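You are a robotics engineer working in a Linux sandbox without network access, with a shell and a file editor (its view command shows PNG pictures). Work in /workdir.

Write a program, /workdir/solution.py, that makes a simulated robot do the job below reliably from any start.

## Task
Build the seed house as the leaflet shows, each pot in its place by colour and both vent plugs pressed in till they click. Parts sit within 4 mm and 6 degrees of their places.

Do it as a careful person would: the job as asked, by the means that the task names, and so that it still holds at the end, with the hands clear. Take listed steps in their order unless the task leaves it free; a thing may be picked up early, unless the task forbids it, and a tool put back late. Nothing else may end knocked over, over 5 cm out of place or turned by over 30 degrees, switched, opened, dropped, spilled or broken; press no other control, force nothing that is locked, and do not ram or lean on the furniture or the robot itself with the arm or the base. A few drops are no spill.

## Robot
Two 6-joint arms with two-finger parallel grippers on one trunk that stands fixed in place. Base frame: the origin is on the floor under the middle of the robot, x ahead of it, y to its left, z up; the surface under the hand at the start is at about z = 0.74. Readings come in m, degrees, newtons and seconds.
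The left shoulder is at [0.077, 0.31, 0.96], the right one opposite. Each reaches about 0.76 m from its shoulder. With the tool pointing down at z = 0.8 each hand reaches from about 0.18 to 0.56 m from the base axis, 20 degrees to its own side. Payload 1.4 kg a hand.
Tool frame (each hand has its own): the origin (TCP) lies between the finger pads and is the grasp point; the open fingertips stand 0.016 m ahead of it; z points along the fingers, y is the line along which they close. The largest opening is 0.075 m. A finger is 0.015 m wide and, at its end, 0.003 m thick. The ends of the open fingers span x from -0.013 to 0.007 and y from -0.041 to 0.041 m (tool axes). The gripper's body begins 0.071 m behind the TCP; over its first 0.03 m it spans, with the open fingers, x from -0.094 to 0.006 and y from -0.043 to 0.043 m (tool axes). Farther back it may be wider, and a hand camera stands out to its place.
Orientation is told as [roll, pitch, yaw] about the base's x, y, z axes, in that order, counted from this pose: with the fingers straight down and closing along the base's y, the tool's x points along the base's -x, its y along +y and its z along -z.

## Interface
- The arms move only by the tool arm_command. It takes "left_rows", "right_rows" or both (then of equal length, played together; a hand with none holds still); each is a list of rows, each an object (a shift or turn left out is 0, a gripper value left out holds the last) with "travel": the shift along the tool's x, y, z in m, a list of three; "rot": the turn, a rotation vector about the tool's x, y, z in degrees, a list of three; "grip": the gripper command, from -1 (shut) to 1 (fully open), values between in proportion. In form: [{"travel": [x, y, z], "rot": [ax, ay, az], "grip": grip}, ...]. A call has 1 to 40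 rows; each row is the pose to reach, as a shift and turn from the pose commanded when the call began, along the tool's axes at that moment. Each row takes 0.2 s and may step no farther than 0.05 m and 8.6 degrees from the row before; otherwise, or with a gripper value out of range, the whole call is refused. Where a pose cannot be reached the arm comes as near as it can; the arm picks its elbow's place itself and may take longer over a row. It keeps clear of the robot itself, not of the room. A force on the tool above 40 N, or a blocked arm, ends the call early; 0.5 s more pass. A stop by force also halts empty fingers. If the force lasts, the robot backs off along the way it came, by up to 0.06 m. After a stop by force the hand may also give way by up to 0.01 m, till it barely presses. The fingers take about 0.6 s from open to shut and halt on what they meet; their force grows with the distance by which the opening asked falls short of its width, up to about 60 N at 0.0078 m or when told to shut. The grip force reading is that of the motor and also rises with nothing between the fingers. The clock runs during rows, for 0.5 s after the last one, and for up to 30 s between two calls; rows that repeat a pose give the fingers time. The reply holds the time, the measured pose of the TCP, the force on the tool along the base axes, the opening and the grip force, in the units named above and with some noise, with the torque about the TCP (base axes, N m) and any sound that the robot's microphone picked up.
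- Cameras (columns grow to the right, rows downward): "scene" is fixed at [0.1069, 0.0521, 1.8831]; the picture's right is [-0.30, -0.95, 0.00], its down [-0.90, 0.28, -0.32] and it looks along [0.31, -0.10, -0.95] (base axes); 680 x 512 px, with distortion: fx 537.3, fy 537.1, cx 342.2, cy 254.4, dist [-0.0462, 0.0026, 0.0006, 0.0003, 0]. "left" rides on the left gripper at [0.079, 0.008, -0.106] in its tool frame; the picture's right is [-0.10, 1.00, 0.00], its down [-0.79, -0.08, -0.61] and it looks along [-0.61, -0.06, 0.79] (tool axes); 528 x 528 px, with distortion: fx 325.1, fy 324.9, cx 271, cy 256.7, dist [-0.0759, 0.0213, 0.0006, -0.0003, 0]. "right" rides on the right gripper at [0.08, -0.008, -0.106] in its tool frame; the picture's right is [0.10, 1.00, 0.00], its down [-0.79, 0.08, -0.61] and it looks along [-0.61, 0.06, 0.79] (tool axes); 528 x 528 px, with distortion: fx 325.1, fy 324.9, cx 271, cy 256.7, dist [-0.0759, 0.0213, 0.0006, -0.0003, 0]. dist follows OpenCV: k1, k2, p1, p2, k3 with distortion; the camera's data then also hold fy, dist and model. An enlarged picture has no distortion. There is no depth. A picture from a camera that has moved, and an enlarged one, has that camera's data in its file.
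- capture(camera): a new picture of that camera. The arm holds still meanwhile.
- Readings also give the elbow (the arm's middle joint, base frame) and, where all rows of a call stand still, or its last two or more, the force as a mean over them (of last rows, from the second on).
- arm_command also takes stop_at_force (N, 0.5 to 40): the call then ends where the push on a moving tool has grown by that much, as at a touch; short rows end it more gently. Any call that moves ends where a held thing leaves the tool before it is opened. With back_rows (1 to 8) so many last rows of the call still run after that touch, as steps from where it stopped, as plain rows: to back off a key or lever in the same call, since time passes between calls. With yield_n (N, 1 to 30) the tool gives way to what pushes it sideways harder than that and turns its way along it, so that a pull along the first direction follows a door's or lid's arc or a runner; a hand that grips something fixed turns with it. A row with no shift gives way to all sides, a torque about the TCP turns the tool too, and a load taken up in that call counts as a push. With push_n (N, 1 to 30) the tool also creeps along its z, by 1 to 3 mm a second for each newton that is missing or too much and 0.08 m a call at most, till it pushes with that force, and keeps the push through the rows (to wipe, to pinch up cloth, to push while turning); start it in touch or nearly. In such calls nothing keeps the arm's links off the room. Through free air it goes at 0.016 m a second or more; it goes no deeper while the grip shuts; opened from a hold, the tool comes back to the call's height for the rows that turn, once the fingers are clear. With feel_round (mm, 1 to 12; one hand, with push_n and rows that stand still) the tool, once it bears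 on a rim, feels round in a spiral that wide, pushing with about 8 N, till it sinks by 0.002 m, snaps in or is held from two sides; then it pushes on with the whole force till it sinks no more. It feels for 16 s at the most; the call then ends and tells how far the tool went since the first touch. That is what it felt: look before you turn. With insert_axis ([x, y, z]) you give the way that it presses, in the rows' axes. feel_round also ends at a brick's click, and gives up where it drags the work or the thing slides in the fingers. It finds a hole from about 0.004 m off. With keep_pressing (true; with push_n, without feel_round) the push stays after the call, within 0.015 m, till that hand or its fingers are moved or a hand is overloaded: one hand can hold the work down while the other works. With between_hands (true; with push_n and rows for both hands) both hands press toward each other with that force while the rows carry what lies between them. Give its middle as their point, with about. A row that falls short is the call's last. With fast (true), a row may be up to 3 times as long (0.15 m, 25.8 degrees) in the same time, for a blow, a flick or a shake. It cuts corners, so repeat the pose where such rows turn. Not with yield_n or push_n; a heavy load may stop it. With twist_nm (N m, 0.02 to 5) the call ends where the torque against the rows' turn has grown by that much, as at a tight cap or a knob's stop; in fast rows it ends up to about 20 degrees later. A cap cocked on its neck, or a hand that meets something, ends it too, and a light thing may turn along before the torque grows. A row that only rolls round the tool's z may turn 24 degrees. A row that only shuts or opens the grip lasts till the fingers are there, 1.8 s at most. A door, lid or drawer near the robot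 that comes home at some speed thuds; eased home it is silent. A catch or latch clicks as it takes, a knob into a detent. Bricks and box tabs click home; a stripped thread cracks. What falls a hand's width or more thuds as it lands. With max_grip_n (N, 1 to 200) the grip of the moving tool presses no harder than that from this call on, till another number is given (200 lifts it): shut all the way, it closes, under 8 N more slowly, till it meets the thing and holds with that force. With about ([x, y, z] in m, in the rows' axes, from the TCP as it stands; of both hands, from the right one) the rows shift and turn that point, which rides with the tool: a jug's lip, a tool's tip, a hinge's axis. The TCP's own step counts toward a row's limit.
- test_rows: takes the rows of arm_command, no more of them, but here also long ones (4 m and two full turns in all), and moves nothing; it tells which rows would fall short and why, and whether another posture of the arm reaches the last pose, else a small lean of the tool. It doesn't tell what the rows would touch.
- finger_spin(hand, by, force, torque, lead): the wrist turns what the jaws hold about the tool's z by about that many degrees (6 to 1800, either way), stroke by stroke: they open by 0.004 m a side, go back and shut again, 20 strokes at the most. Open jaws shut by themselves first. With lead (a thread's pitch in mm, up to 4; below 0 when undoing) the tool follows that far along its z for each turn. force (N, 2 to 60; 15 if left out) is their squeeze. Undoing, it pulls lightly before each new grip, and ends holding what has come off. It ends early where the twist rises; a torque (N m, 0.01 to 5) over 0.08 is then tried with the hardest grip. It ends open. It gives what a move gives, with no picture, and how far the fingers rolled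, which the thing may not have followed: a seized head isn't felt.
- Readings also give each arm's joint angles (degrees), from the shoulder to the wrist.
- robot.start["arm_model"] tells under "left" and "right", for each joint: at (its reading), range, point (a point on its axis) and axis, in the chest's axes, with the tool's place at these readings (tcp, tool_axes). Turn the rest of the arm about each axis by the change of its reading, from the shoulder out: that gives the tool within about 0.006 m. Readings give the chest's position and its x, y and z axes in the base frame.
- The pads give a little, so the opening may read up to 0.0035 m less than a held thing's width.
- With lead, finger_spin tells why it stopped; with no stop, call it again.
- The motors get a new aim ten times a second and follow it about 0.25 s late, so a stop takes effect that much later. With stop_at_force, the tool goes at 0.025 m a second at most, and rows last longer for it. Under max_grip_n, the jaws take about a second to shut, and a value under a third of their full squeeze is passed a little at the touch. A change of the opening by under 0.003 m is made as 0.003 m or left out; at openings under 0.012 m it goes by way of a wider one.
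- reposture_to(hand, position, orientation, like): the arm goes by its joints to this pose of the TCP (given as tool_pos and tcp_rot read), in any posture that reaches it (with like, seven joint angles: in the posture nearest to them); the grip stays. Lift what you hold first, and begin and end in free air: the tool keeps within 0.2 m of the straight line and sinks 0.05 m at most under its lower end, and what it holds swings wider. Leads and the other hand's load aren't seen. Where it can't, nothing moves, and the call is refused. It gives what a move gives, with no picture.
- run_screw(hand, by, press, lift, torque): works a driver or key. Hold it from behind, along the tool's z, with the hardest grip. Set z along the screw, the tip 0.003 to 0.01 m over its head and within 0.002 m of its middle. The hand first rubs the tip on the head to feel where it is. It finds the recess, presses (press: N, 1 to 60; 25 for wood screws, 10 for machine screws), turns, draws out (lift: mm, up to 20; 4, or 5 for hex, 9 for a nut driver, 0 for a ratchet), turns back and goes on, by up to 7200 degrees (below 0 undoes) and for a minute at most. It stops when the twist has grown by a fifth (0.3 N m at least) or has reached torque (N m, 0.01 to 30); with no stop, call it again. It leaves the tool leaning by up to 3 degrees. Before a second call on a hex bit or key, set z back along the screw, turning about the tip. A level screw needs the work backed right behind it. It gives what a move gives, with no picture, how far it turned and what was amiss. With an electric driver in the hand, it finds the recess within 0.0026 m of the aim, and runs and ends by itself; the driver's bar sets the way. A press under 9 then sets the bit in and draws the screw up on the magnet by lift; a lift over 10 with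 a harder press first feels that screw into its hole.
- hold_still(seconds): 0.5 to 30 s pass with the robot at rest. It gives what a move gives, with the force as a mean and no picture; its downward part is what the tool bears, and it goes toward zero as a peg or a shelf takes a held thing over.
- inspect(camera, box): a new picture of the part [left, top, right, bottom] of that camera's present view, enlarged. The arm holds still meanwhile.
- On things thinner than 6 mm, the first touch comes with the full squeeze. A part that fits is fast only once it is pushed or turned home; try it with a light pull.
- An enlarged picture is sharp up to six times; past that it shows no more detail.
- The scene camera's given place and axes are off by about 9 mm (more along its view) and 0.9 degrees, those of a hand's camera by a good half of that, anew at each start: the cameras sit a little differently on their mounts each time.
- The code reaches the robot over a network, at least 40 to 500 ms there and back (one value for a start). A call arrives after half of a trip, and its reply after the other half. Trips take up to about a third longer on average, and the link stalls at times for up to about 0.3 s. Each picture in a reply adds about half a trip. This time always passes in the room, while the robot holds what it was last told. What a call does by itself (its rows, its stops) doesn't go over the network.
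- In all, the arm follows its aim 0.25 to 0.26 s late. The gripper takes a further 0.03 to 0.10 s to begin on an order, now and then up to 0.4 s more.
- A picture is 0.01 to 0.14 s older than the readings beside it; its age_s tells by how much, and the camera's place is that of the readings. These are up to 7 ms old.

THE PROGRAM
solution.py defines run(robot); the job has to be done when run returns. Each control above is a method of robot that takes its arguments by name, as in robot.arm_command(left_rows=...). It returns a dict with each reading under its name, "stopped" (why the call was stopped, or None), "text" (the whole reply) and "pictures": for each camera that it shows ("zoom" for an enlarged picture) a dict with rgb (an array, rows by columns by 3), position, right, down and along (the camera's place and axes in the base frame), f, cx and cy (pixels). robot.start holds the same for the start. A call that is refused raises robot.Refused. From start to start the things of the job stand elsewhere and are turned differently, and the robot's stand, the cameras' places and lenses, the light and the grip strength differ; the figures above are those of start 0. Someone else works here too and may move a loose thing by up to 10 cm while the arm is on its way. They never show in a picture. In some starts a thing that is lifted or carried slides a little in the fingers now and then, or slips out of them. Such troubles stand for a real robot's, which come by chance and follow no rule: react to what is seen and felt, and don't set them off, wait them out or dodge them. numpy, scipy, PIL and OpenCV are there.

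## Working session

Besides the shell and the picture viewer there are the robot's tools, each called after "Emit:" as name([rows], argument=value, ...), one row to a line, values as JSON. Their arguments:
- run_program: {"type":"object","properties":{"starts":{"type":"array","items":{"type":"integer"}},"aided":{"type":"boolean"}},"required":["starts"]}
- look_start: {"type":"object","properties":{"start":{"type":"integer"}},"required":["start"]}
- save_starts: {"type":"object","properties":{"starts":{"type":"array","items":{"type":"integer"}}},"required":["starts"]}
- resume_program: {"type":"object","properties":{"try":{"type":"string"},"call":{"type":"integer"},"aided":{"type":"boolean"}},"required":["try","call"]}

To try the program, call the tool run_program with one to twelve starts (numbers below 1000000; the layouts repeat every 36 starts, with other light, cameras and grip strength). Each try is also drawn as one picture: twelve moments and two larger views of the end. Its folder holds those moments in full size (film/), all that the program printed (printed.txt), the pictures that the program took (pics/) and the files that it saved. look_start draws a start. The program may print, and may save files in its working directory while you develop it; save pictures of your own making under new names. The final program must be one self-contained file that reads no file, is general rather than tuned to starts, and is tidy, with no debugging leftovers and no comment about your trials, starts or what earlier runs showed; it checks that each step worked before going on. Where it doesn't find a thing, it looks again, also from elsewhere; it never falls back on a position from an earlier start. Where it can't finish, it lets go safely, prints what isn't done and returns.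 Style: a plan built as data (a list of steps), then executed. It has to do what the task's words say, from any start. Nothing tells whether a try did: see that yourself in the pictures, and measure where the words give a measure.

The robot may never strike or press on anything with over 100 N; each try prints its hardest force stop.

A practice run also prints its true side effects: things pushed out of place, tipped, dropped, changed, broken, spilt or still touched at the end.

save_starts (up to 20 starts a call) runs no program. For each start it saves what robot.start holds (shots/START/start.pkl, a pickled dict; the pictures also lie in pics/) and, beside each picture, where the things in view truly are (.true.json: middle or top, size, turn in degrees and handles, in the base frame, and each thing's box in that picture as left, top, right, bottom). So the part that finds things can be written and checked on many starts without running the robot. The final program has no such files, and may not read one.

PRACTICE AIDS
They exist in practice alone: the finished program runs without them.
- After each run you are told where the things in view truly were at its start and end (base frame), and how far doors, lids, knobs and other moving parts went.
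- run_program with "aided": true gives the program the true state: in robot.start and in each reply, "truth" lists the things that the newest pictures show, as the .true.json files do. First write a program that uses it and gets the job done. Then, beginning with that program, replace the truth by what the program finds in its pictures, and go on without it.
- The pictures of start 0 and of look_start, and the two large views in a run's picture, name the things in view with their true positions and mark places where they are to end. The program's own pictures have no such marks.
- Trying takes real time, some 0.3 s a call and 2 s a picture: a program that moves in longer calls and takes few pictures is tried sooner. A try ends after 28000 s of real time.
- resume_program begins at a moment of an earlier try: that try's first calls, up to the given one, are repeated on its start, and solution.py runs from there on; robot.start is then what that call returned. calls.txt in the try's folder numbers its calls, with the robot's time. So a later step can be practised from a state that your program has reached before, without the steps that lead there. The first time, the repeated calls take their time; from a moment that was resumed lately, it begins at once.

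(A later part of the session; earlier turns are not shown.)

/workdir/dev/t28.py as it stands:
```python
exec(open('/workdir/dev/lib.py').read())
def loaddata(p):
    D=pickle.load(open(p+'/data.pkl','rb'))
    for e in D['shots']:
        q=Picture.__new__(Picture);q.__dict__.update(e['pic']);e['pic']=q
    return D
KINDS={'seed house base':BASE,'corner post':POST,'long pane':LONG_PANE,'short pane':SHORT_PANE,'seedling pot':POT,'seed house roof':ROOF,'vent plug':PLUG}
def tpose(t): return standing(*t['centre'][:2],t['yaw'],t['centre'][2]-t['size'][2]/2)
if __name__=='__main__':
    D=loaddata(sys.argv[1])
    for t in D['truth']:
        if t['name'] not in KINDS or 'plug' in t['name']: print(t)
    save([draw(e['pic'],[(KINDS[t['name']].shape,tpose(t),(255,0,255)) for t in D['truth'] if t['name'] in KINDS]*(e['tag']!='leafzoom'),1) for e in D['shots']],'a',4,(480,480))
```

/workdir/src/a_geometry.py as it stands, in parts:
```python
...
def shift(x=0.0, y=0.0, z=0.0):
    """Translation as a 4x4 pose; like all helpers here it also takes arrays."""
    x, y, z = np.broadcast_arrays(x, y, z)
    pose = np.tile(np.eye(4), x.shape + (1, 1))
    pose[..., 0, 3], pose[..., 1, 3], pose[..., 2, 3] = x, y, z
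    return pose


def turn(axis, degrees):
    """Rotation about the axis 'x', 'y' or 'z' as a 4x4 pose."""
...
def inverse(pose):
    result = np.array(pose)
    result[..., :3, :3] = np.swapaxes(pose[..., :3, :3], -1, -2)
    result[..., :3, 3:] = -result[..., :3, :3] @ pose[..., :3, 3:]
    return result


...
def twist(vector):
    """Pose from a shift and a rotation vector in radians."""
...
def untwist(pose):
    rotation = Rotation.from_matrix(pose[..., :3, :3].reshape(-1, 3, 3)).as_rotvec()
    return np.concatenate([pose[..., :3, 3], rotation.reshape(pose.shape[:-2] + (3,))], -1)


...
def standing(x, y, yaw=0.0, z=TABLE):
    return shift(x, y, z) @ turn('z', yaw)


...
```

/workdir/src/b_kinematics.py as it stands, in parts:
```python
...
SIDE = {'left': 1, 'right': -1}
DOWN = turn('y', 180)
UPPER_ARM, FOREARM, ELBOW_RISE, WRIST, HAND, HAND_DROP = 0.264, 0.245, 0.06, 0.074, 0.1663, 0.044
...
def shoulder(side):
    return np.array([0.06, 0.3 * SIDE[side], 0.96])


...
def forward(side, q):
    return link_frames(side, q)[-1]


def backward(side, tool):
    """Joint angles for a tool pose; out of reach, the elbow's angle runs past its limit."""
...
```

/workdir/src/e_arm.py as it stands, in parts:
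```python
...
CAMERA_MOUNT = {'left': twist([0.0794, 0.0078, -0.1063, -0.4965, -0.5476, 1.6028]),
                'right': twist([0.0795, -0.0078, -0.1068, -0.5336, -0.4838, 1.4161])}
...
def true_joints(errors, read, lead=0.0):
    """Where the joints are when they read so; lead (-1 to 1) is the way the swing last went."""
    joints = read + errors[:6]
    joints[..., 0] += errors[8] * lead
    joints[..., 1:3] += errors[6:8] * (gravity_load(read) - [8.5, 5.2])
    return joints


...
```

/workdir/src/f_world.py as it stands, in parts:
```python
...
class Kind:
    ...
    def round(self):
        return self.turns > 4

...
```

Emit:
run_program(starts=[0,1,2,3,4,5,6,7,8,9,10,11], aided=true)

```text
start 0: the program ran to its end; ended at 118 s after 49 calls; force stops 0; side effects: none; picture: runs/030_start0/film.png
truly, at the start (base frame, m): seed house base middle [0.5, -0.016, 0.754], turned 17.0 degrees; seedling pot middle [0.279, 0.008, 0.763], turned 113.0 degrees; seedling pot middle [0.476, 0.172, 0.763], turned -38.0 degrees; seedling pot middle [0.371, 0.35, 0.763], turned 139.0 degrees; seedling pot middle [0.503, 0.279, 0.763], turned 78.0 degrees; seedling pot middle [0.402, 0.271, 0.763], turned -133.0 degrees; seedling pot middle [0.312, 0.174, 0.763], turned 158.0 degrees; corner post middle [0.447, -0.399, 0.808], turned -92.0 degrees; corner post middle [0.499, -0.402, 0.808], turned -92.0 degrees; corner post middle [0.395, -0.397, 0.808], turned -92.0 degrees; corner post middle [0.343, -0.395, 0.808], turned -92.0 degrees; long pane middle [0.436, -0.294, 0.796], turned -5.0 degrees; long pane middle [0.439, -0.258, 0.796], turned -5.0 degrees; short pane middle [0.442, -0.223, 0.796], turned -5.0 degrees; short pane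 middle [0.445, -0.187, 0.796], turned -5.0 degrees; seed house roof middle [0.544, 0.467, 0.758], turned -71.0 degrees
truly, at the end (base frame, m): seed house base middle [0.5, -0.016, 0.754], turned 17.0 degrees; seedling pot middle [0.279, 0.008, 0.763], turned 113.0 degrees; seedling pot middle [0.476, 0.172, 0.763], turned -38.0 degrees; seedling pot middle [0.371, 0.35, 0.763], turned 139.0 degrees; seedling pot middle [0.503, 0.279, 0.763], turned 78.0 degrees; seedling pot middle [0.402, 0.271, 0.763], turned -133.0 degrees; seedling pot middle [0.312, 0.174, 0.763], turned 158.0 degrees; corner post middle [0.447, -0.399, 0.808], turned -92.0 degrees; corner post middle [0.499, -0.402, 0.808], turned -92.0 degrees; corner post middle [0.395, -0.397, 0.808], turned -92.0 degrees; corner post middle [0.343, -0.395, 0.808], turned -92.0 degrees; long pane middle [0.436, -0.294, 0.796], turned -5.0 degrees; long pane middle [0.439, -0.258, 0.796], turned -5.0 degrees; short pane middle [0.442, -0.223, 0.796], turned -5.0 degrees; short pane middle [0.445, -0.187, 0.796], turned -5.0 degrees; seed house roof middle [0.544, 0.467, 0.758], turned -71.0 degrees
fingers left True [0.28 0.45 0.96]
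fingers right True [ 0.25 -0.48  0.99]
base R [-8.4  6.3  0.   0.   0.  -0.1] 17
base L [-6.6 -0.6  0.   0.   0.  -0.7] 38
errors [-0.26  0.15  0.15  1.16 -0.19 -0.06  0.01  0.19 -0.15] [-0.79  0.32  0.32  2.53 -0.29  0.12  0.06  0.5  -0.15] cpu 6.449486399 calls 49
STATE cal call 49

start 1: the program ran to its end; ended at 120 s after 49 calls; force stops 0; side effects: none; picture: runs/030_start1/film.png
truly, at the start (base frame, m): seed house base middle [0.464, 0.05, 0.754], turned -90.0 degrees; seedling pot middle [0.31, 0.173, 0.763], turned -89.0 degrees; seedling pot middle [0.476, 0.231, 0.763], turned -53.0 degrees; seedling pot middle [0.267, 0.327, 0.763], turned 21.0 degrees; seedling pot middle [0.473, 0.328, 0.763], turned -48.0 degrees; seedling pot middle [0.375, 0.32, 0.763], turned 104.0 degrees; seedling pot middle [0.389, 0.227, 0.763], turned 138.0 degrees; corner post middle [0.526, -0.322, 0.808], turned -82.0 degrees; corner post middle [0.577, -0.315, 0.808], turned -82.0 degrees; corner post middle [0.475, -0.33, 0.808], turned -82.0 degrees; corner post middle [0.423, -0.337, 0.808], turned -82.0 degrees; long pane middle [0.459, -0.223, 0.796], turned -1.0 degrees; long pane middle [0.46, -0.187, 0.796], turned -1.0 degrees; short pane middle [0.46, -0.151, 0.796], turned -1.0 degrees; short pane middle [0.461, -0.115, 0.796], turned -1.0 degrees; seed house roof middle [0.446, 0.5, 0.758], turned -16.0 degrees
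truly, at the end (base frame, m): seed house base middle [0.464, 0.05, 0.754], turned -90.0 degrees; seedling pot middle [0.31, 0.173, 0.763], turned -89.0 degrees; seedling pot middle [0.476, 0.231, 0.763], turned -53.0 degrees; seedling pot middle [0.267, 0.327, 0.763], turned 21.0 degrees; seedling pot middle [0.473, 0.328, 0.763], turned -48.0 degrees; seedling pot middle [0.375, 0.32, 0.763], turned 104.0 degrees; seedling pot middle [0.389, 0.227, 0.763], turned 138.0 degrees; corner post middle [0.526, -0.322, 0.808], turned -82.0 degrees; corner post middle [0.577, -0.315, 0.808], turned -82.0 degrees; corner post middle [0.475, -0.33, 0.808], turned -82.0 degrees; corner post middle [0.423, -0.337, 0.808], turned -82.0 degrees; long pane middle [0.459, -0.223, 0.796], turned -1.0 degrees; long pane middle [0.46, -0.187, 0.796], turned -1.0 degrees; short pane middle [0.46, -0.151, 0.796], turned -1.0 degrees; short pane middle [0.461, -0.115, 0.796], turned -1.0 degrees; seed house roof middle [0.446, 0.5, 0.758], turned -16.0 degrees
fingers left True [0.35 0.18 0.97]
fingers right True [ 0.26 -0.46  0.98]
base R [-8.2 -6.3  0.   0.   0.   1.2] 17
base L [10.4  9.8  0.   0.   0.  -1.4] 38
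errors [-0.85 -0.63  0.43 -3.5  -0.36 -2.88  0.06  0.04 -0.13] [-2.62  0.11  0.4   0.43  1.64 -0.38  0.01  0.23 -0.13] cpu 6.651673308 calls 49
STATE cal call 49

start 2: the program ran to its end; ended at 110 s after 51 calls; force stops 0; side effects: none; picture: runs/030_start2/film.png
truly, at the start (base frame, m): seed house base middle [0.495, 0.036, 0.754], turned 87.0 degrees; seedling pot middle [0.226, 0.125, 0.763], turned -10.0 degrees; seedling pot middle [0.353, 0.135, 0.763], turned -3.0 degrees; seedling pot middle [0.379, 0.375, 0.763], turned 21.0 degrees; seedling pot middle [0.466, 0.292, 0.763], turned -23.0 degrees; seedling pot middle [0.222, 0.261, 0.763], turned 93.0 degrees; seedling pot middle [0.33, 0.237, 0.763], turned 132.0 degrees; corner post middle [0.465, -0.349, 0.808], turned -65.0 degrees; corner post middle [0.512, -0.327, 0.808], turned -65.0 degrees; corner post middle [0.418, -0.371, 0.808], turned -65.0 degrees; corner post middle [0.371, -0.393, 0.808], turned -65.0 degrees; long pane middle [0.392, -0.246, 0.796], turned -4.0 degrees; long pane middle [0.394, -0.21, 0.796], turned -4.0 degrees; short pane middle [0.396, -0.174, 0.796], turned -4.0 degrees; short pane middle [0.398, -0.138, 0.796], turned -4.0 degrees; seed house roof middle [0.397, 0.549, 0.758], turned 167.0 degrees
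truly, at the end (base frame, m): seed house base middle [0.495, 0.036, 0.754], turned 87.0 degrees; seedling pot middle [0.226, 0.125, 0.763], turned -10.0 degrees; seedling pot middle [0.353, 0.135, 0.763], turned -3.0 degrees; seedling pot middle [0.379, 0.375, 0.763], turned 21.0 degrees; seedling pot middle [0.466, 0.292, 0.763], turned -23.0 degrees; seedling pot middle [0.222, 0.261, 0.763], turned 93.0 degrees; seedling pot middle [0.33, 0.237, 0.763], turned 132.0 degrees; corner post middle [0.465, -0.349, 0.808], turned -65.0 degrees; corner post middle [0.512, -0.327, 0.808], turned -65.0 degrees; corner post middle [0.418, -0.371, 0.808], turned -65.0 degrees; corner post middle [0.371, -0.393, 0.808], turned -65.0 degrees; long pane middle [0.392, -0.246, 0.796], turned -4.0 degrees; long pane middle [0.394, -0.21, 0.796], turned -4.0 degrees; short pane middle [0.396, -0.174, 0.796], turned -4.0 degrees; short pane middle [0.398, -0.138, 0.796], turned -4.0 degrees; seed house roof middle [0.397, 0.549, 0.758], turned 167.0 degrees
fingers left True [0.25 0.11 1.03]
fingers right True [ 0.27 -0.46  0.96]
base R [-1.8  0.2  0.   0.   0.  -0.3] 18
base L [-3.8 -2.1  0.   0.   0.  -1. ] 40
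errors [-0.51  0.05 -0.03 -1.07  0.18  1.99 -0.    0.06 -0.15] [-0.28  0.04  0.24  0.13 -1.55  2.14  0.02  0.16 -0.13] cpu 6.448305468 calls 51
STATE cal call 51

start 3: the program ran to its end; ended at 116 s after 51 calls; force stops 0; side effects: none; picture: runs/030_start3/film.png
truly, at the start (base frame, m): seed house base middle [0.526, 0.065, 0.754], turned 3.0 degrees; seedling pot middle [0.315, 0.267, 0.763], turned -16.0 degrees; seedling pot middle [0.489, 0.263, 0.763], turned -68.0 degrees; seedling pot middle [0.338, 0.356, 0.763], turned -140.0 degrees; seedling pot middle [0.549, 0.378, 0.763], turned 58.0 degrees; seedling pot middle [0.471, 0.339, 0.763], turned 109.0 degrees; seedling pot middle [0.328, 0.179, 0.763], turned -116.0 degrees; corner post middle [0.456, -0.279, 0.808], turned -100.0 degrees; corner post middle [0.508, -0.288, 0.808], turned -100.0 degrees; corner post middle [0.405, -0.271, 0.808], turned -100.0 degrees; corner post middle [0.354, -0.262, 0.808], turned -100.0 degrees; long pane middle [0.589, -0.188, 0.796], turned 6.0 degrees; long pane middle [0.586, -0.152, 0.796], turned 6.0 degrees; short pane middle [0.582, -0.117, 0.796], turned 6.0 degrees; short pane middle [0.579, -0.081, 0.796], turned 6.0 degrees; seed house roof middle [0.509, 0.573, 0.758], turned -127.0 degrees
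truly, at the end (base frame, m): seed house base middle [0.526, 0.065, 0.754], turned 3.0 degrees; seedling pot middle [0.315, 0.267, 0.763], turned -16.0 degrees; seedling pot middle [0.489, 0.263, 0.763], turned -68.0 degrees; seedling pot middle [0.338, 0.356, 0.763], turned -140.0 degrees; seedling pot middle [0.549, 0.378, 0.763], turned 58.0 degrees; seedling pot middle [0.471, 0.339, 0.763], turned 109.0 degrees; seedling pot middle [0.328, 0.179, 0.763], turned -116.0 degrees; corner post middle [0.456, -0.279, 0.808], turned -100.0 degrees; corner post middle [0.508, -0.288, 0.808], turned -100.0 degrees; corner post middle [0.405, -0.271, 0.808], turned -100.0 degrees; corner post middle [0.354, -0.262, 0.808], turned -100.0 degrees; long pane middle [0.589, -0.188, 0.796], turned 6.0 degrees; long pane middle [0.586, -0.152, 0.796], turned 6.0 degrees; short pane middle [0.582, -0.117, 0.796], turned 6.0 degrees; short pane middle [0.579, -0.081, 0.796], turned 6.0 degrees; seed house roof middle [0.509, 0.573, 0.758], turned -127.0 degrees
fingers left True [0.3  0.14 1.01]
fingers right True [ 0.32 -0.09  0.97]
base R [-7.   1.4  0.   0.   0.   0.7] 18
base L [-0.  -6.5  0.   0.   0.  -0.5] 40
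errors [-1.95 -0.35  0.36 -1.59  2.55  1.61  0.07  0.49 -0.17] [-0.95  0.56 -0.45  1.5   0.37 -4.18  0.03  0.46 -0.16] cpu 6.570520277 calls 51
STATE cal call 51

start 4: the program ran to its end; ended at 120 s after 51 calls; force stops 0; side effects: none; picture: runs/030_start4/film.png
truly, at the start (base frame, m): seed house base middle [0.398, 0.046, 0.754], turned -83.0 degrees; seedling pot middle [0.212, 0.17, 0.763], turned -101.0 degrees; seedling pot middle [0.421, 0.23, 0.763], turned -43.0 degrees; seedling pot middle [0.238, 0.259, 0.763], turned 14.0 degrees; seedling pot middle [0.415, 0.32, 0.763], turned 88.0 degrees; seedling pot middle [0.312, 0.326, 0.763], turned -145.0 degrees; seedling pot middle [0.325, 0.231, 0.763], turned 131.0 degrees; corner post middle [0.399, -0.359, 0.808], turned -110.0 degrees; corner post middle [0.448, -0.376, 0.808], turned -110.0 degrees; corner post middle [0.35, -0.341, 0.808], turned -110.0 degrees; corner post middle [0.301, -0.323, 0.808], turned -110.0 degrees; long pane middle [0.342, -0.25, 0.796], turned -2.0 degrees; long pane middle [0.343, -0.214, 0.796], turned -2.0 degrees; short pane middle [0.344, -0.178, 0.796], turned -2.0 degrees; short pane middle [0.346, -0.142, 0.796], turned -2.0 degrees; seed house roof middle [0.41, 0.468, 0.758], turned -1.0 degrees
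truly, at the end (base frame, m): seed house base middle [0.398, 0.046, 0.754], turned -83.0 degrees; seedling pot middle [0.212, 0.17, 0.763], turned -101.0 degrees; seedling pot middle [0.421, 0.23, 0.763], turned -43.0 degrees; seedling pot middle [0.238, 0.259, 0.763], turned 14.0 degrees; seedling pot middle [0.415, 0.32, 0.763], turned 88.0 degrees; seedling pot middle [0.312, 0.326, 0.763], turned -145.0 degrees; seedling pot middle [0.325, 0.231, 0.763], turned 131.0 degrees; corner post middle [0.399, -0.359, 0.808], turned -110.0 degrees; corner post middle [0.448, -0.376, 0.808], turned -110.0 degrees; corner post middle [0.35, -0.341, 0.808], turned -110.0 degrees; corner post middle [0.301, -0.323, 0.808], turned -110.0 degrees; long pane middle [0.342, -0.25, 0.796], turned -2.0 degrees; long pane middle [0.343, -0.214, 0.796], turned -2.0 degrees; short pane middle [0.344, -0.178, 0.796], turned -2.0 degrees; short pane middle [0.346, -0.142, 0.796], turned -2.0 degrees; seed house roof middle [0.41, 0.468, 0.758], turned -1.0 degrees
fingers left True [0.26 0.1  1.01]
fingers right True [ 0.35 -0.18  0.96]
base R [-0.1 16.7  0.   0.   0.   0.6] 18
base L [-2.8 14.5  0.   0.   0.   1. ] 40
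errors [ 0.9   0.32 -0.41 -1.75 -0.79  3.17  0.07  0.45 -0.16] [ 0.41  0.13 -0.03 -2.92 -1.47  2.65  0.03  0.24 -0.2 ] cpu 6.546300036 calls 51
STATE cal call 51

start 5: the program ran to its end; ended at 109 s after 49 calls; force stops 0; side effects: none; picture: runs/030_start5/film.png
truly, at the start (base frame, m): seed house base middle [0.464, 0.0, 0.754], turned -90.0 degrees; seedling pot middle [0.284, 0.194, 0.763], turned -158.0 degrees; seedling pot middle [0.484, 0.191, 0.763], turned -81.0 degrees; seedling pot middle [0.285, 0.299, 0.763], turned -54.0 degrees; seedling pot middle [0.507, 0.287, 0.763], turned -63.0 degrees; seedling pot middle [0.377, 0.259, 0.763], turned 87.0 degrees; seedling pot middle [0.288, 0.1, 0.763], turned 172.0 degrees; corner post middle [0.507, -0.41, 0.808], turned -86.0 degrees; corner post middle [0.558, -0.406, 0.808], turned -86.0 degrees; corner post middle [0.455, -0.413, 0.808], turned -86.0 degrees; corner post middle [0.403, -0.417, 0.808], turned -86.0 degrees; long pane middle [0.386, -0.297, 0.796], turned -5.0 degrees; long pane middle [0.389, -0.261, 0.796], turned -5.0 degrees; short pane middle [0.392, -0.225, 0.796], turned -5.0 degrees; short pane middle [0.394, -0.189, 0.796], turned -5.0 degrees; seed house roof middle [0.487, 0.447, 0.758], turned 14.0 degrees
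truly, at the end (base frame, m): seed house base middle [0.464, 0.0, 0.754], turned -90.0 degrees; seedling pot middle [0.284, 0.194, 0.763], turned -158.0 degrees; seedling pot middle [0.285, 0.299, 0.763], turned -54.0 degrees; seedling pot middle [0.507, 0.287, 0.763], turned -63.0 degrees; seedling pot middle [0.377, 0.259, 0.763], turned 87.0 degrees; seedling pot middle [0.288, 0.1, 0.763], turned 172.0 degrees; corner post middle [0.507, -0.41, 0.808], turned -86.0 degrees; corner post middle [0.558, -0.406, 0.808], turned -86.0 degrees; corner post middle [0.455, -0.413, 0.808], turned -86.0 degrees; corner post middle [0.403, -0.417, 0.808], turned -86.0 degrees; long pane middle [0.386, -0.297, 0.796], turned -5.0 degrees; long pane middle [0.389, -0.261, 0.796], turned -5.0 degrees; seed house roof middle [0.487, 0.447, 0.758], turned 14.0 degrees; vent plug middle [0.602, 0.277, 0.752], turned -127.0 degrees; post holder middle [0.481, -0.411, 0.753], turned -86.0 degrees; pane holder middle [0.39, -0.243, 0.752], turned -5.0 degrees
fingers left True [0.32 0.1  0.96]
fingers right True [ 0.35 -0.19  0.96]
base R [-2.5  5.7  0.   0.   0.   0.3] 17
base L [-0.4  7.7  0.   0.   0.  -0.3] 38
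errors [-0.27  0.05  0.09 -1.62  1.67 -1.09  0.01  0.07 -0.16] [-0.31  0.4  -0.28 -0.81 -0.16  0.92  0.05  0.28 -0.12] cpu 6.641749459000001 calls 49
STATE cal call 49

start 6: the program ran to its end; ended at 105 s after 49 calls; force stops 0; side effects: none; picture: runs/030_start6/film.png
truly, at the start (base frame, m): seed house base middle [0.446, -0.002, 0.754], turned -91.0 degrees; seedling pot middle [0.275, 0.147, 0.763], turned 137.0 degrees; seedling pot middle [0.471, 0.175, 0.763], turned -42.0 degrees; seedling pot middle [0.312, 0.266, 0.763], turned -175.0 degrees; seedling pot middle [0.493, 0.284, 0.763], turned 34.0 degrees; seedling pot middle [0.398, 0.288, 0.763], turned 96.0 degrees; seedling pot middle [0.35, 0.194, 0.763], turned 174.0 degrees; corner post middle [0.418, -0.385, 0.808], turned -74.0 degrees; corner post middle [0.468, -0.371, 0.808], turned -74.0 degrees; corner post middle [0.368, -0.4, 0.808], turned -74.0 degrees; corner post middle [0.318, -0.414, 0.808], turned -74.0 degrees; long pane middle [0.481, -0.289, 0.796], turned 13.0 degrees; long pane middle [0.473, -0.253, 0.796], turned 13.0 degrees; short pane middle [0.465, -0.218, 0.796], turned 13.0 degrees; short pane middle [0.458, -0.183, 0.796], turned 13.0 degrees; seed house roof middle [0.395, 0.48, 0.758], turned -68.0 degrees
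truly, at the end (base frame, m): seed house base middle [0.446, -0.002, 0.754], turned -91.0 degrees; seedling pot middle [0.275, 0.147, 0.763], turned 137.0 degrees; seedling pot middle [0.471, 0.175, 0.763], turned -42.0 degrees; seedling pot middle [0.312, 0.266, 0.763], turned -175.0 degrees; seedling pot middle [0.493, 0.284, 0.763], turned 34.0 degrees; seedling pot middle [0.398, 0.288, 0.763], turned 96.0 degrees; seedling pot middle [0.35, 0.194, 0.763], turned 174.0 degrees; corner post middle [0.418, -0.385, 0.808], turned -74.0 degrees; corner post middle [0.468, -0.371, 0.808], turned -74.0 degrees; corner post middle [0.368, -0.4, 0.808], turned -74.0 degrees; corner post middle [0.318, -0.414, 0.808], turned -74.0 degrees; long pane middle [0.481, -0.289, 0.796], turned 13.0 degrees; long pane middle [0.473, -0.253, 0.796], turned 13.0 degrees; short pane middle [0.465, -0.218, 0.796], turned 13.0 degrees; short pane middle [0.458, -0.183, 0.796], turned 13.0 degrees; seed house roof middle [0.395, 0.48, 0.758], turned -68.0 degrees
fingers left True [0.27 0.45 1.01]
fingers right True [ 0.25 -0.47  0.96]
base R [-9.7 -5.2  0.   0.   0.   0.6] 17
base L [-4.2 -0.8  0.   0.   0.  -0.2] 38
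errors [ 0.65 -0.59  1.32  0.01  0.31 -0.66  0.05  0.35 -0.15] [-0.83  0.58 -0.28  1.29  1.21  4.24  0.06  0.41 -0.13] cpu 6.470895608999999 calls 49
STATE cal call 49

start 7: the program ran to its end; ended at 105 s after 49 calls; force stops 0; side effects: none; picture: runs/030_start7/film.png
truly, at the start (base frame, m): seed house base middle [0.431, -0.055, 0.754], turned -94.0 degrees; seedling pot middle [0.281, -0.023, 0.763], turned -51.0 degrees; seedling pot middle [0.426, 0.122, 0.763], turned -54.0 degrees; seedling pot middle [0.221, 0.137, 0.763], turned 135.0 degrees; seedling pot middle [0.4, 0.238, 0.763], turned 42.0 degrees; seedling pot middle [0.322, 0.219, 0.763], turned 4.0 degrees; seedling pot middle [0.305, 0.146, 0.763], turned 115.0 degrees; corner post middle [0.394, -0.433, 0.808], turned -73.0 degrees; corner post middle [0.444, -0.418, 0.808], turned -73.0 degrees; corner post middle [0.344, -0.449, 0.808], turned -73.0 degrees; corner post middle [0.295, -0.464, 0.808], turned -73.0 degrees; long pane middle [0.45, -0.342, 0.796], turned 3.0 degrees; long pane middle [0.448, -0.306, 0.796], turned 3.0 degrees; short pane middle [0.446, -0.27, 0.796], turned 3.0 degrees; short pane middle [0.444, -0.234, 0.796], turned 3.0 degrees; seed house roof middle [0.374, 0.447, 0.758], turned 70.0 degrees
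truly, at the end (base frame, m): seed house base middle [0.431, -0.055, 0.754], turned -94.0 degrees; seedling pot middle [0.281, -0.023, 0.763], turned -51.0 degrees; seedling pot middle [0.426, 0.122, 0.763], turned -54.0 degrees; seedling pot middle [0.221, 0.137, 0.763], turned 135.0 degrees; seedling pot middle [0.4, 0.238, 0.763], turned 42.0 degrees; seedling pot middle [0.322, 0.219, 0.763], turned 4.0 degrees; seedling pot middle [0.305, 0.146, 0.763], turned 115.0 degrees; corner post middle [0.394, -0.433, 0.808], turned -73.0 degrees; corner post middle [0.444, -0.418, 0.808], turned -73.0 degrees; corner post middle [0.344, -0.449, 0.808], turned -73.0 degrees; corner post middle [0.295, -0.464, 0.808], turned -73.0 degrees; long pane middle [0.45, -0.342, 0.796], turned 3.0 degrees; long pane middle [0.448, -0.306, 0.796], turned 3.0 degrees; short pane middle [0.446, -0.27, 0.796], turned 3.0 degrees; short pane middle [0.444, -0.234, 0.796], turned 3.0 degrees; seed house roof middle [0.374, 0.447, 0.758], turned 70.0 degrees
fingers left True [0.26 0.09 1.02]
fingers right True [ 0.32 -0.23  0.99]
base R [-8.  -6.2  0.   0.   0.   1.4] 17
base L [ 7.2  6.4  0.   0.   0.  -1.3] 38
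errors [-0.87 -0.3   0.85 -3.21 -1.36  3.75 -0.01  0.19 -0.14] [-2.5   0.13  0.47  0.49  2.33  0.32  0.03  0.46 -0.12] cpu 6.546143869000001 calls 49
STATE cal call 49

start 8: the program ran to its end; ended at 97 s after 50 calls; force stops 0; side effects: none; picture: runs/030_start8/film.png
truly, at the start (base frame, m): seed house base middle [0.428, 0.064, 0.754], turned -1.0 degrees; seedling pot middle [0.316, 0.233, 0.763], turned -74.0 degrees; seedling pot middle [0.479, 0.242, 0.763], turned -50.0 degrees; seedling pot middle [0.275, 0.324, 0.763], turned 2.0 degrees; seedling pot middle [0.495, 0.353, 0.763], turned -10.0 degrees; seedling pot middle [0.397, 0.321, 0.763], turned 126.0 degrees; seedling pot middle [0.401, 0.22, 0.763], turned 149.0 degrees; corner post middle [0.561, -0.32, 0.808], turned -115.0 degrees; corner post middle [0.608, -0.341, 0.808], turned -115.0 degrees; corner post middle [0.513, -0.298, 0.808], turned -115.0 degrees; corner post middle [0.466, -0.276, 0.808], turned -115.0 degrees; long pane middle [0.465, -0.185, 0.796], turned -4.0 degrees; long pane middle [0.467, -0.149, 0.796], turned -4.0 degrees; short pane middle [0.47, -0.113, 0.796], turned -4.0 degrees; short pane middle [0.473, -0.077, 0.796], turned -4.0 degrees; seed house roof middle [0.416, 0.531, 0.758], turned -86.0 degrees
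truly, at the end (base frame, m): seed house base middle [0.428, 0.064, 0.754], turned -1.0 degrees; seedling pot middle [0.316, 0.233, 0.763], turned -74.0 degrees; seedling pot middle [0.479, 0.242, 0.763], turned -50.0 degrees; seedling pot middle [0.275, 0.324, 0.763], turned 2.0 degrees; seedling pot middle [0.495, 0.353, 0.763], turned -10.0 degrees; seedling pot middle [0.397, 0.321, 0.763], turned 126.0 degrees; seedling pot middle [0.401, 0.22, 0.763], turned 149.0 degrees; corner post middle [0.561, -0.32, 0.808], turned -115.0 degrees; corner post middle [0.608, -0.341, 0.808], turned -115.0 degrees; corner post middle [0.513, -0.298, 0.808], turned -115.0 degrees; corner post middle [0.466, -0.276, 0.808], turned -115.0 degrees; long pane middle [0.465, -0.185, 0.796], turned -4.0 degrees; long pane middle [0.467, -0.149, 0.796], turned -4.0 degrees; short pane middle [0.47, -0.113, 0.796], turned -4.0 degrees; short pane middle [0.473, -0.077, 0.796], turned -4.0 degrees; seed house roof middle [0.416, 0.531, 0.758], turned -86.0 degrees
fingers left True [0.33 0.21 0.97]
fingers right True [ 0.27 -0.45  1.02]
base R [-3.8  6.9  0.   0.   0.   0.5] 17
base L [12.7 -8.   0.   0.   0.  -2. ] 39
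errors [-1.15 -0.19  0.02 -4.27  0.3  -2.04  0.05  0.5  -0.16] [-2.38  0.55 -0.61  0.41  1.15  0.36  0.08  0.4  -0.17] cpu 6.424057908 calls 50
STATE cal call 50

start 9: the program ran to its end; ended at 112 s after 49 calls; force stops 0; side effects: none; picture: runs/030_start9/film.png
truly, at the start (base frame, m): seed house base middle [0.412, 0.085, 0.754], turned -89.0 degrees; seedling pot middle [0.27, 0.253, 0.763], turned -1.0 degrees; seedling pot middle [0.418, 0.27, 0.763], turned 154.0 degrees; seedling pot middle [0.263, 0.338, 0.763], turned -17.0 degrees; seedling pot middle [0.411, 0.363, 0.763], turned 85.0 degrees; seedling pot middle [0.349, 0.33, 0.763], turned 90.0 degrees; seedling pot middle [0.252, 0.161, 0.763], turned -149.0 degrees; corner post middle [0.467, -0.29, 0.808], turned -67.0 degrees; corner post middle [0.515, -0.27, 0.808], turned -67.0 degrees; corner post middle [0.419, -0.31, 0.808], turned -67.0 degrees; corner post middle [0.371, -0.33, 0.808], turned -67.0 degrees; long pane middle [0.524, -0.188, 0.796], turned 1.0 degrees; long pane middle [0.523, -0.152, 0.796], turned 1.0 degrees; short pane middle [0.523, -0.116, 0.796], turned 1.0 degrees; short pane middle [0.522, -0.08, 0.796], turned 1.0 degrees; seed house roof middle [0.468, 0.564, 0.758], turned -138.0 degrees
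truly, at the end (base frame, m): seed house base middle [0.412, 0.085, 0.754], turned -89.0 degrees; seedling pot middle [0.27, 0.253, 0.763], turned -1.0 degrees; seedling pot middle [0.418, 0.27, 0.763], turned 154.0 degrees; seedling pot middle [0.263, 0.338, 0.763], turned -17.0 degrees; seedling pot middle [0.411, 0.363, 0.763], turned 85.0 degrees; seedling pot middle [0.349, 0.33, 0.763], turned 90.0 degrees; seedling pot middle [0.252, 0.161, 0.763], turned -149.0 degrees; corner post middle [0.467, -0.29, 0.808], turned -67.0 degrees; corner post middle [0.515, -0.27, 0.808], turned -67.0 degrees; corner post middle [0.419, -0.31, 0.808], turned -67.0 degrees; corner post middle [0.371, -0.33, 0.808], turned -67.0 degrees; long pane middle [0.524, -0.188, 0.796], turned 1.0 degrees; long pane middle [0.523, -0.152, 0.796], turned 1.0 degrees; short pane middle [0.523, -0.116, 0.796], turned 1.0 degrees; short pane middle [0.522, -0.08, 0.796], turned 1.0 degrees; seed house roof middle [0.468, 0.564, 0.758], turned -138.0 degrees
fingers left True [0.3  0.14 0.97]
fingers right True [ 0.28 -0.43  0.96]
base R [-2.4  5.4  0.   0.   0.   0.7] 17
base L [-12.7  -4.2   0.    0.    0.    1.9] 38
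errors [ 1.25  0.2   0.63  2.63  2.17  1.27 -0.02  0.13 -0.19] [ 1.56  0.18 -0.04 -1.41  0.57 -1.74  0.05  0.23 -0.15] cpu 6.572258669 calls 49
STATE cal call 49

start 10: the program ran to its end; ended at 107 s after 50 calls; force stops 0; side effects: none; picture: runs/030_start10/film.png
truly, at the start (base frame, m): seed house base middle [0.489, -0.073, 0.754], turned 10.0 degrees; seedling pot middle [0.295, 0.025, 0.763], turned -46.0 degrees; seedling pot middle [0.474, 0.121, 0.763], turned -31.0 degrees; seedling pot middle [0.29, 0.114, 0.763], turned 90.0 degrees; seedling pot middle [0.481, 0.227, 0.763], turned 40.0 degrees; seedling pot middle [0.306, 0.183, 0.763], turned -40.0 degrees; seedling pot middle [0.386, 0.109, 0.763], turned -126.0 degrees; corner post middle [0.52, -0.446, 0.808], turned -101.0 degrees; corner post middle [0.571, -0.456, 0.808], turned -101.0 degrees; corner post middle [0.469, -0.436, 0.808], turned -101.0 degrees; corner post middle [0.418, -0.426, 0.808], turned -101.0 degrees; long pane middle [0.517, -0.342, 0.796], turned 2.0 degrees; long pane middle [0.515, -0.306, 0.796], turned 2.0 degrees; short pane middle [0.514, -0.27, 0.796], turned 2.0 degrees; short pane middle [0.513, -0.234, 0.796], turned 2.0 degrees; seed house roof middle [0.411, 0.412, 0.758], turned 152.0 degrees
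truly, at the end (base frame, m): seed house base middle [0.489, -0.073, 0.754], turned 10.0 degrees; seedling pot middle [0.295, 0.025, 0.763], turned -46.0 degrees; seedling pot middle [0.474, 0.121, 0.763], turned -31.0 degrees; seedling pot middle [0.29, 0.114, 0.763], turned 90.0 degrees; seedling pot middle [0.481, 0.227, 0.763], turned 40.0 degrees; seedling pot middle [0.306, 0.183, 0.763], turned -40.0 degrees; seedling pot middle [0.386, 0.109, 0.763], turned -126.0 degrees; corner post middle [0.52, -0.446, 0.808], turned -101.0 degrees; corner post middle [0.571, -0.456, 0.808], turned -101.0 degrees; corner post middle [0.469, -0.436, 0.808], turned -101.0 degrees; corner post middle [0.418, -0.426, 0.808], turned -101.0 degrees; long pane middle [0.517, -0.342, 0.796], turned 2.0 degrees; long pane middle [0.515, -0.306, 0.796], turned 2.0 degrees; short pane middle [0.514, -0.27, 0.796], turned 2.0 degrees; short pane middle [0.513, -0.234, 0.796], turned 2.0 degrees; seed house roof middle [0.411, 0.412, 0.758], turned 152.0 degrees
fingers left True [0.32 0.1  0.97]
fingers right True [ 0.32 -0.23  1.  ]
base R [ 7.4  0.3  0.   0.   0.  -0.1] 18
base L [6.  5.5 0.  0.  0.  0.1] 39
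errors [-0.64 -0.07 -0.01 -0.85  2.69  2.43  0.07  0.16 -0.12] [ 0.63 -0.54  0.52 -2.15 -0.32 -0.6   0.08  0.56 -0.14] cpu 6.484576478 calls 50
STATE cal call 50

start 11: the program ran to its end; ended at 102 s after 50 calls; force stops 0; side effects: none; picture: runs/030_start11/film.png
truly, at the start (base frame, m): seed house base middle [0.502, 0.098, 0.754], turned -88.0 degrees; seedling pot middle [0.331, 0.083, 0.763], turned 139.0 degrees; seedling pot middle [0.539, 0.28, 0.763], turned -33.0 degrees; seedling pot middle [0.306, 0.311, 0.763], turned 76.0 degrees; seedling pot middle [0.521, 0.356, 0.763], turned 51.0 degrees; seedling pot middle [0.39, 0.371, 0.763], turned 64.0 degrees; seedling pot middle [0.407, 0.28, 0.763], turned 151.0 degrees; corner post middle [0.442, -0.276, 0.808], turned -97.0 degrees; corner post middle [0.494, -0.282, 0.808], turned -97.0 degrees; corner post middle [0.391, -0.27, 0.808], turned -97.0 degrees; corner post middle [0.339, -0.264, 0.808], turned -97.0 degrees; long pane middle [0.453, -0.195, 0.796], turned -3.0 degrees; long pane middle [0.455, -0.159, 0.796], turned -3.0 degrees; short pane middle [0.457, -0.123, 0.796], turned -3.0 degrees; short pane middle [0.458, -0.087, 0.796], turned -3.0 degrees; seed house roof middle [0.531, 0.536, 0.758], turned -8.0 degrees
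truly, at the end (base frame, m): seed house base middle [0.502, 0.098, 0.754], turned -88.0 degrees; seedling pot middle [0.331, 0.083, 0.763], turned 139.0 degrees; seedling pot middle [0.539, 0.28, 0.763], turned -33.0 degrees; seedling pot middle [0.306, 0.311, 0.763], turned 76.0 degrees; seedling pot middle [0.521, 0.356, 0.763], turned 51.0 degrees; seedling pot middle [0.39, 0.371, 0.763], turned 64.0 degrees; seedling pot middle [0.407, 0.28, 0.763], turned 151.0 degrees; corner post middle [0.442, -0.276, 0.808], turned -97.0 degrees; corner post middle [0.494, -0.282, 0.808], turned -97.0 degrees; corner post middle [0.391, -0.27, 0.808], turned -97.0 degrees; corner post middle [0.339, -0.264, 0.808], turned -97.0 degrees; long pane middle [0.453, -0.195, 0.796], turned -3.0 degrees; long pane middle [0.455, -0.159, 0.796], turned -3.0 degrees; short pane middle [0.457, -0.123, 0.796], turned -3.0 degrees; short pane middle [0.458, -0.087, 0.796], turned -3.0 degrees; seed house roof middle [0.531, 0.536, 0.758], turned -8.0 degrees
fingers left True [0.24 0.49 0.96]
fingers right True [ 0.28 -0.43  0.96]
base R [ 4.3  1.4  0.   0.   0.  -0.3] 18
base L [-5.8 -6.6  0.   0.   0.   0.7] 39
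errors [ 0.8   0.35 -0.09  2.34 -1.13  4.95 -0.02  0.   -0.17] [ 1.26  0.31 -0.08  0.79 -2.1   0.39  0.01  0.19 -0.17] cpu 6.6436710880000005 calls 50
STATE cal call 50
```

```bash
cd /workdir && cat > dev/t29.py <<'E'
exec(open('/workdir/dev/t28.py').read().split("if __name__")[0])
def cam(side,e,read,lead,ex):
    q=true_joints(e,read,lead)
    steps=[shift(*shoulder(side))@shift(*ex[0:3])@twist(np.r_[0,0,0,ex[3:5],0])@turn('z',q[...,0]),shift(.02)@turn('y',q[...,1]),shift(z=UPPER_ARM+ex[5])@turn('y',q[...,2]-90),
      shift(FOREARM+ex[6],0,ELBOW_RISE)@turn('y',q[...,3]),shift(WRIST+ex[7])@turn('z',q[...,4]),turn('x',q[...,5]),shift(HAND,0,-HAND_DROP)@turn('y',90)]
    T=steps[0]
    for s in steps[1:]: T=T@s
    return T@twist(ex[8:14])@CAMERA_MOUNT[side]@twist(e[9:])
MODELS={'none':np.zeros(14),'tcp':np.r_[np.zeros(8),[.01]*3,0,0,0],'hand':np.r_[np.zeros(8),[.01]*3,[.05]*3],'shoulder':np.r_[[.01]*3,np.zeros(11)],'links':np.r_[np.zeros(5),[.005]*3,np.zeros(6)]}
for p in sorted(glob.glob('runs/030_start*')):
    st=pickle.load(open(p+'/cal.pkl','rb'));D=loaddata(p);B=tpose([t for t in D['truth'] if t['name']=='seed house base'][0])
    out=[]
    for name,sp in MODELS.items():
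        def f(v):
            r=[v[:58],v[58:]];base=B@standing(v[58]*.0003,v[59]*.0003,v[60]*.3,0)
            for i,h in enumerate(SIDE):
                a=st['arms'][h];read,lead,seen,w,_=[np.array(c) for c in zip(*a['sightings'])];u=v[29*i:29*i+29]
                e=a['prior']+a['prior_root']@u[:15]
                r.append((w@untwist(inverse(base)@cam(h,e,read,lead,sp*u[15:])@seen)[...,None]).ravel())
            return np.concatenate(r)
        R=least_squares(f,np.zeros(61),method='lm');out.append(f'{name} {2*R.cost:5.0f}')
        if name in('none','hand'):
            for i,h in enumerate(SIDE):
                a=st['arms'][h];u=R.x[29*i:29*i+29];out.append('\n     '+name+' '+h[0]+str((a['prior']+a['prior_root']@u[:15])[:8].round(1))+(str(((sp*u[15:])[8:]*np.r_[[1000]*3,[57.3]*3]).round(1)) if name=='hand' else ''))
    print(p[-7:],*[o for o in out if o[0]!='\n'],*[o for o in out if o[0]=='\n' and p[-6:] in('start1','start8','start9','start4')])
E
python3 dev/t29.py
```

```text
_start0 none    68 tcp    62 hand    61 shoulder    30 links    46
_start1 none   197 tcp   112 hand   100 shoulder    48 links   153 
     none l[-0.7 -3.   3.9 -4.1 -0.3 -3.7  0.2  0.2] 
     none r[-1.1  0.1  0.4  0.5  1.6 -0.1  0.   0.2] 
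     hand l[-0.8 -2.3  4.6 -5.3 -0.  -2.1  0.2 -0.3][ 0.5  1.4 -9.1  0.3 -0.7 -2. ] 
     hand r[-1.1 -0.1  0.5  0.5  1.6 -0.1  0.   0.2][-0.6 -0.4  0.5 -0.  -0.3 -0.1]
start10 none    89 tcp    77 hand    74 shoulder    32 links    70
start11 none   111 tcp    63 hand    56 shoulder    46 links    85
_start2 none    69 tcp    59 hand    52 shoulder    43 links    63
_start3 none    60 tcp    47 hand    45 shoulder    29 links    47
_start4 none   221 tcp   173 hand   152 shoulder    55 links   197 
     none l[-0.8 -1.2  1.6 -2.1 -0.6  1.9  0.2  0.5] 
     none r[ 1.6 -1.6  2.4 -2.9 -1.7  4.1  0.2  0.1] 
     hand l[-0.8 -0.9  2.  -2.7 -0.6  1.1  0.1  0.4][ 0.1  1.2 -4.1  0.2 -0.5  0.9] 
     hand r[ 1.5 -1.1  2.6 -3.6 -1.8  2.2  0.1 -0.2][-0.   0.5 -6.1 -0.  -0.9  2. ]
_start5 none   111 tcp    80 hand    78 shoulder    49 links   102
_start6 none    70 tcp    63 hand    57 shoulder    54 links    64
_start7 none   130 tcp   105 hand   101 shoulder    70 links   122
_start8 none   225 tcp   125 hand   117 shoulder    27 links   184 
     none l[-0.8 -3.3  4.4 -5.6  0.4 -2.8  0.1  0.2] 
     none r[-1.  -0.3  0.7 -0.1  1.1  0.8  0.1  0.4] 
     hand l[-1.4 -2.5  5.1 -7.1  0.7 -1.7  0.   0.2][ -2.8  -0.2 -11.1   0.6   0.2  -1.6] 
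     hand r[-1.  -0.4  0.6  0.1  1.2  0.3  0.1  0.4][-1.   0.3  0.9 -0.  -0.4  0.3]
_start9 none   203 tcp   142 hand   129 shoulder    52 links   151 
     none l[ 0.4  1.6 -1.7  2.9  2.   1.5 -0.2 -0.1] 
     none r[ 0.4 -1.1  1.9 -2.   0.6 -1.8  0.1  0.1] 
     hand l[ 0.2  1.2 -2.3  3.9  2.1  1.  -0.1  0.2][-0.6  0.5  7.6  0.3  0.3  0.9] 
     hand r[ 0.4 -0.6  1.7 -2.1  0.5 -0.8  0.1  0.1][ 0.1 -0.8 -4.  -0.2 -0.8 -0.7]
```

```bash
cd /workdir && cat > dev/t30.py <<'E'
exec(open('/workdir/dev/t29.py').read().split("for p in sorted")[0])
sp=np.r_[[.015]*3,np.zeros(11)];rows=[]
for p in sorted(glob.glob('runs/030_start*')):
    st=pickle.load(open(p+'/cal.pkl','rb'));D=loaddata(p);B=tpose([t for t in D['truth'] if t['name']=='seed house base'][0])
    S=pickle.load(open('shots/%s/start.pkl'%p.split('start')[1],'rb'))
    def f(v):
        r=[v[:58],v[58:]];base=B@standing(v[58]*.0003,v[59]*.0003,v[60]*.3,0)
        for i,h in enumerate(SIDE):
            a=st['arms'][h];read,lead,seen,w,_=[np.array(c) for c in zip(*a['sightings'])];u=v[29*i:29*i+29]
            e=a['prior']+a['prior_root']@u[:15]
            r.append((w@untwist(inverse(base)@cam(h,e,read,lead,sp*u[15:])@seen)[...,None]).ravel())
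        return np.concatenate(r)
    R=least_squares(f,np.zeros(61),method='lm')
    for i,h in enumerate(SIDE):
        a=st['arms'][h];u=R.x[29*i:29*i+29];e=a['prior']+a['prior_root']@u[:15];sh=(sp*u[15:])[:3]
        tool=shift(*S[h+'_tool_pos']);tool[:3,:3]=Rotation.from_euler('xyz',S[h+'_tcp_rot'],True).as_matrix();q=backward(h,tool@DOWN)
        d=(forward(h,true_joints(e,q))-forward(h,q))[:3,3]
        print(p[9:].ljust(8),h[0],e[:8].round(1),'shift',(sh*1000).round(1),'disp at start',(d*1000).round(1),'sum',((sh+d)*1000).round(1));rows.append(np.r_[e[:8],sh*1000,d*1000,i])
rows=np.array(rows);print(rows.mean(0),rows.std(0),(rows[:,8:11]+rows[:,11:14]).std(0));print(np.corrcoef(rows[:,:11].T).round(1))
E
python3 dev/t30.py
```

```text
start0   l [ 0.3  0.2 -0.1  1.3 -0.2 -0.1  0.   0.2] shift [ 2.7 -1.5 -0.7] disp at start [-4.9 -2.   0.4] sum [-2.1 -3.5 -0.2]
start0   r [-0.   0.  -0.6  3.6 -0.3  0.3  0.1  0.5] shift [10.9 -2.9 -5.9] disp at start [-10.5   7.    5.7] sum [ 0.3  4.1 -0.2]
start1   l [ 0.4 -0.6 -0.4 -2.7 -0.3 -3.1  0.1  0. ] shift [-15.5   1.5  -3.7] disp at start [12.7 -5.5  3.4] sum [-2.9 -4.  -0.3]
start1   r [-1.  -0.   0.2  0.7  1.6 -0.2  0.   0.2] shift [-0.  -0.5 -1.7] disp at start [-3.5  2.3 -0.6] sum [-3.5  1.8 -2.3]
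start10  l [-0.4 -0.1  0.1 -0.8  2.6  2.7  0.1  0.1] shift [-5.5 -7.9  0.4] disp at start [ 5.5  4.7 -1.1] sum [ 0.  -3.3 -0.7]
start10  r [ 0.1 -0.4  0.5 -2.1 -0.3 -1.   0.1  0.6] shift [-6.8 -2.6  0.7] disp at start [ 7.   0.5 -0.4] sum [ 0.3 -2.1  0.4]
start11  l [ 0.3 -0.  -0.1  2.6 -1.1  5.3  0.   0. ] shift [ 9.2 -2.2 -2.2] disp at start [-6.8 -4.2  1.6] sum [ 2.4 -6.4 -0.7]
start11  r [ 0.2 -0.1  0.1  0.9 -2.1  0.1  0.   0.2] shift [ 0.4  2.8 -2.1] disp at start [-5.9 -2.4  1.9] sum [-5.5  0.4 -0.2]
start2   l [ 0.6 -0.   0.4 -1.5  0.1  2.2 -0.   0.1] shift [-6.7 -4.8  1.5] disp at start [ 6.   1.  -2.4] sum [-0.7 -3.7 -0.8]
start2   r [ 0.2 -0.2  0.4  0.2 -1.5  1.7  0.   0.1] shift [ 1.8  0.2 -1.1] disp at start [-3.8 -0.1  0.4] sum [-2.   0.  -0.7]
start3   l [-0.8 -0.2  0.  -1.3  2.5  2.2  0.1  0.4] shift [-4.6 -2.7 -0.6] disp at start [5.9 2.2 0.1] sum [ 1.4 -0.6 -0.5]
start3   r [-0.6  0.3 -0.4  1.8  0.5 -4.5  0.   0.5] shift [ 3.4  4.  -1.6] disp at start [-2.9 -8.3  1.4] sum [ 0.5 -4.2 -0.2]
start4   l [ 0.   0.3 -0.2 -1.9 -0.8  3.2  0.1  0.5] shift [-10.    0.6   0.6] disp at start [ 5.7 -5.1 -0. ] sum [-4.3 -4.5  0.6]
start4   r [-0.4  0.1 -0.5 -2.4 -1.5  2.7  0.   0.2] shift [-19.3   0.7  -3. ] disp at start [14.1 -0.3  0.2] sum [-5.2  0.5 -2.9]
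start5   l [ 0.2 -0.3  0.2 -1.4  1.7 -0.9  0.   0.1] shift [-9.4 -4.3 -1.9] disp at start [ 7.8  1.4 -0.4] sum [-1.6 -2.9 -2.3]
start5   r [-0.3  0.2 -0.2 -0.8 -0.1  0.7  0.   0.3] shift [-7.2 -0.2 -0.7] disp at start [ 4.6 -0.1 -0.7] sum [-2.6 -0.3 -1.4]
start6   l [ 0.7 -0.6  0.8  0.5  0.4 -0.8  0.1  0.4] shift [ 0.1 -4.3 -2.8] disp at start [-7.1 -0.   0.8] sum [-6.9 -4.3 -2. ]
start6   r [-0.7  0.5 -0.6  1.7  1.2  4.2  0.1  0.5] shift [ 1.7 -5.1 -2.2] disp at start [-3.   6.2  1.9] sum [-1.2  1.1 -0.2]
start7   l [ 0.6 -0.6  0.9 -3.1 -1.4  3.9  0.   0.2] shift [-15.1  -2.6  -1.8] disp at start [ 7.1 -3.8 -1.3] sum [-8.  -6.4 -3.2]
start7   r [-1.3  0.   0.7  0.4  2.4  0.2  0.   0.5] shift [-0.1  0.   0.2] disp at start [-4.1 -0.1 -1.2] sum [-4.3 -0.  -1. ]
start8   l [ 0.7 -0.4 -0.7 -3.5  0.3 -2.1  0.1  0.5] shift [-20.5  -4.2  -4.2] disp at start [18.5 -2.2  2.5] sum [-2.  -6.4 -1.7]
start8   r [-0.5  0.2 -0.4  0.6  1.2  0.3  0.1  0.4] shift [ 0.8 -3.9 -1.6] disp at start [-0.1  1.8  1.7] sum [ 0.7 -2.   0. ]
start9   l [-0.1 -0.2  1.1  2.5  2.2  1.8  0.   0.2] shift [ 9.9 -5.5 -0.5] disp at start [-10.7  13.9  -1.9] sum [-0.7  8.4 -2.4]
start9   r [-0.6 -0.1  0.5 -1.7  0.6 -2.1  0.1  0.2] shift [-9.4  1.3  0.8] disp at start [ 3.9 -4.5 -2.2] sum [-5.5 -3.2 -1.4]
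[-0.096 -0.082  0.073 -0.266  0.322  0.699  0.043  0.276 -3.706 -1.841 -1.419  1.478  0.101  0.415  0.5  ] [0.551 0.289 0.501 1.896 1.337 2.353 0.025 0.171 8.487 2.865 1.718 7.693 4.624 1.845 0.5  ] [2.667 3.426 1.023]
[[ 1.  -0.5  0.1 -0.2 -0.6  0.  -0.3 -0.3 -0.2 -0.2 -0.2]
 [-0.5  1.  -0.5  0.4  0.1  0.2  0.1  0.2  0.3  0.1  0.2]
 [ 0.1 -0.5  1.  -0.   0.2  0.1 -0.4 -0.2  0.2 -0.2  0.5]
 [-0.2  0.4 -0.   1.   0.1  0.1 -0.1  0.1  1.  -0.  -0.2]
 [-0.6  0.1  0.2  0.1  1.  -0.1  0.2  0.2  0.2 -0.5  0.3]
 [ 0.   0.2  0.1  0.1 -0.1  1.  -0.3 -0.2  0.1 -0.4  0.2]
 [-0.3  0.1 -0.4 -0.1  0.2 -0.3  1.   0.6 -0.1  0.  -0.1]
 [-0.3  0.2 -0.2  0.1  0.2 -0.2  0.6  1.   0.1  0.  -0.1]
 [-0.2  0.3  0.2  1.   0.2  0.1 -0.1  0.1  1.  -0.1 -0. ]
 [-0.2  0.1 -0.2 -0.  -0.5 -0.4  0.   0.  -0.1  1.  -0. ]
 [-0.2  0.2  0.5 -0.2  0.3  0.2 -0.1 -0.1 -0.  -0.   1. ]]
```

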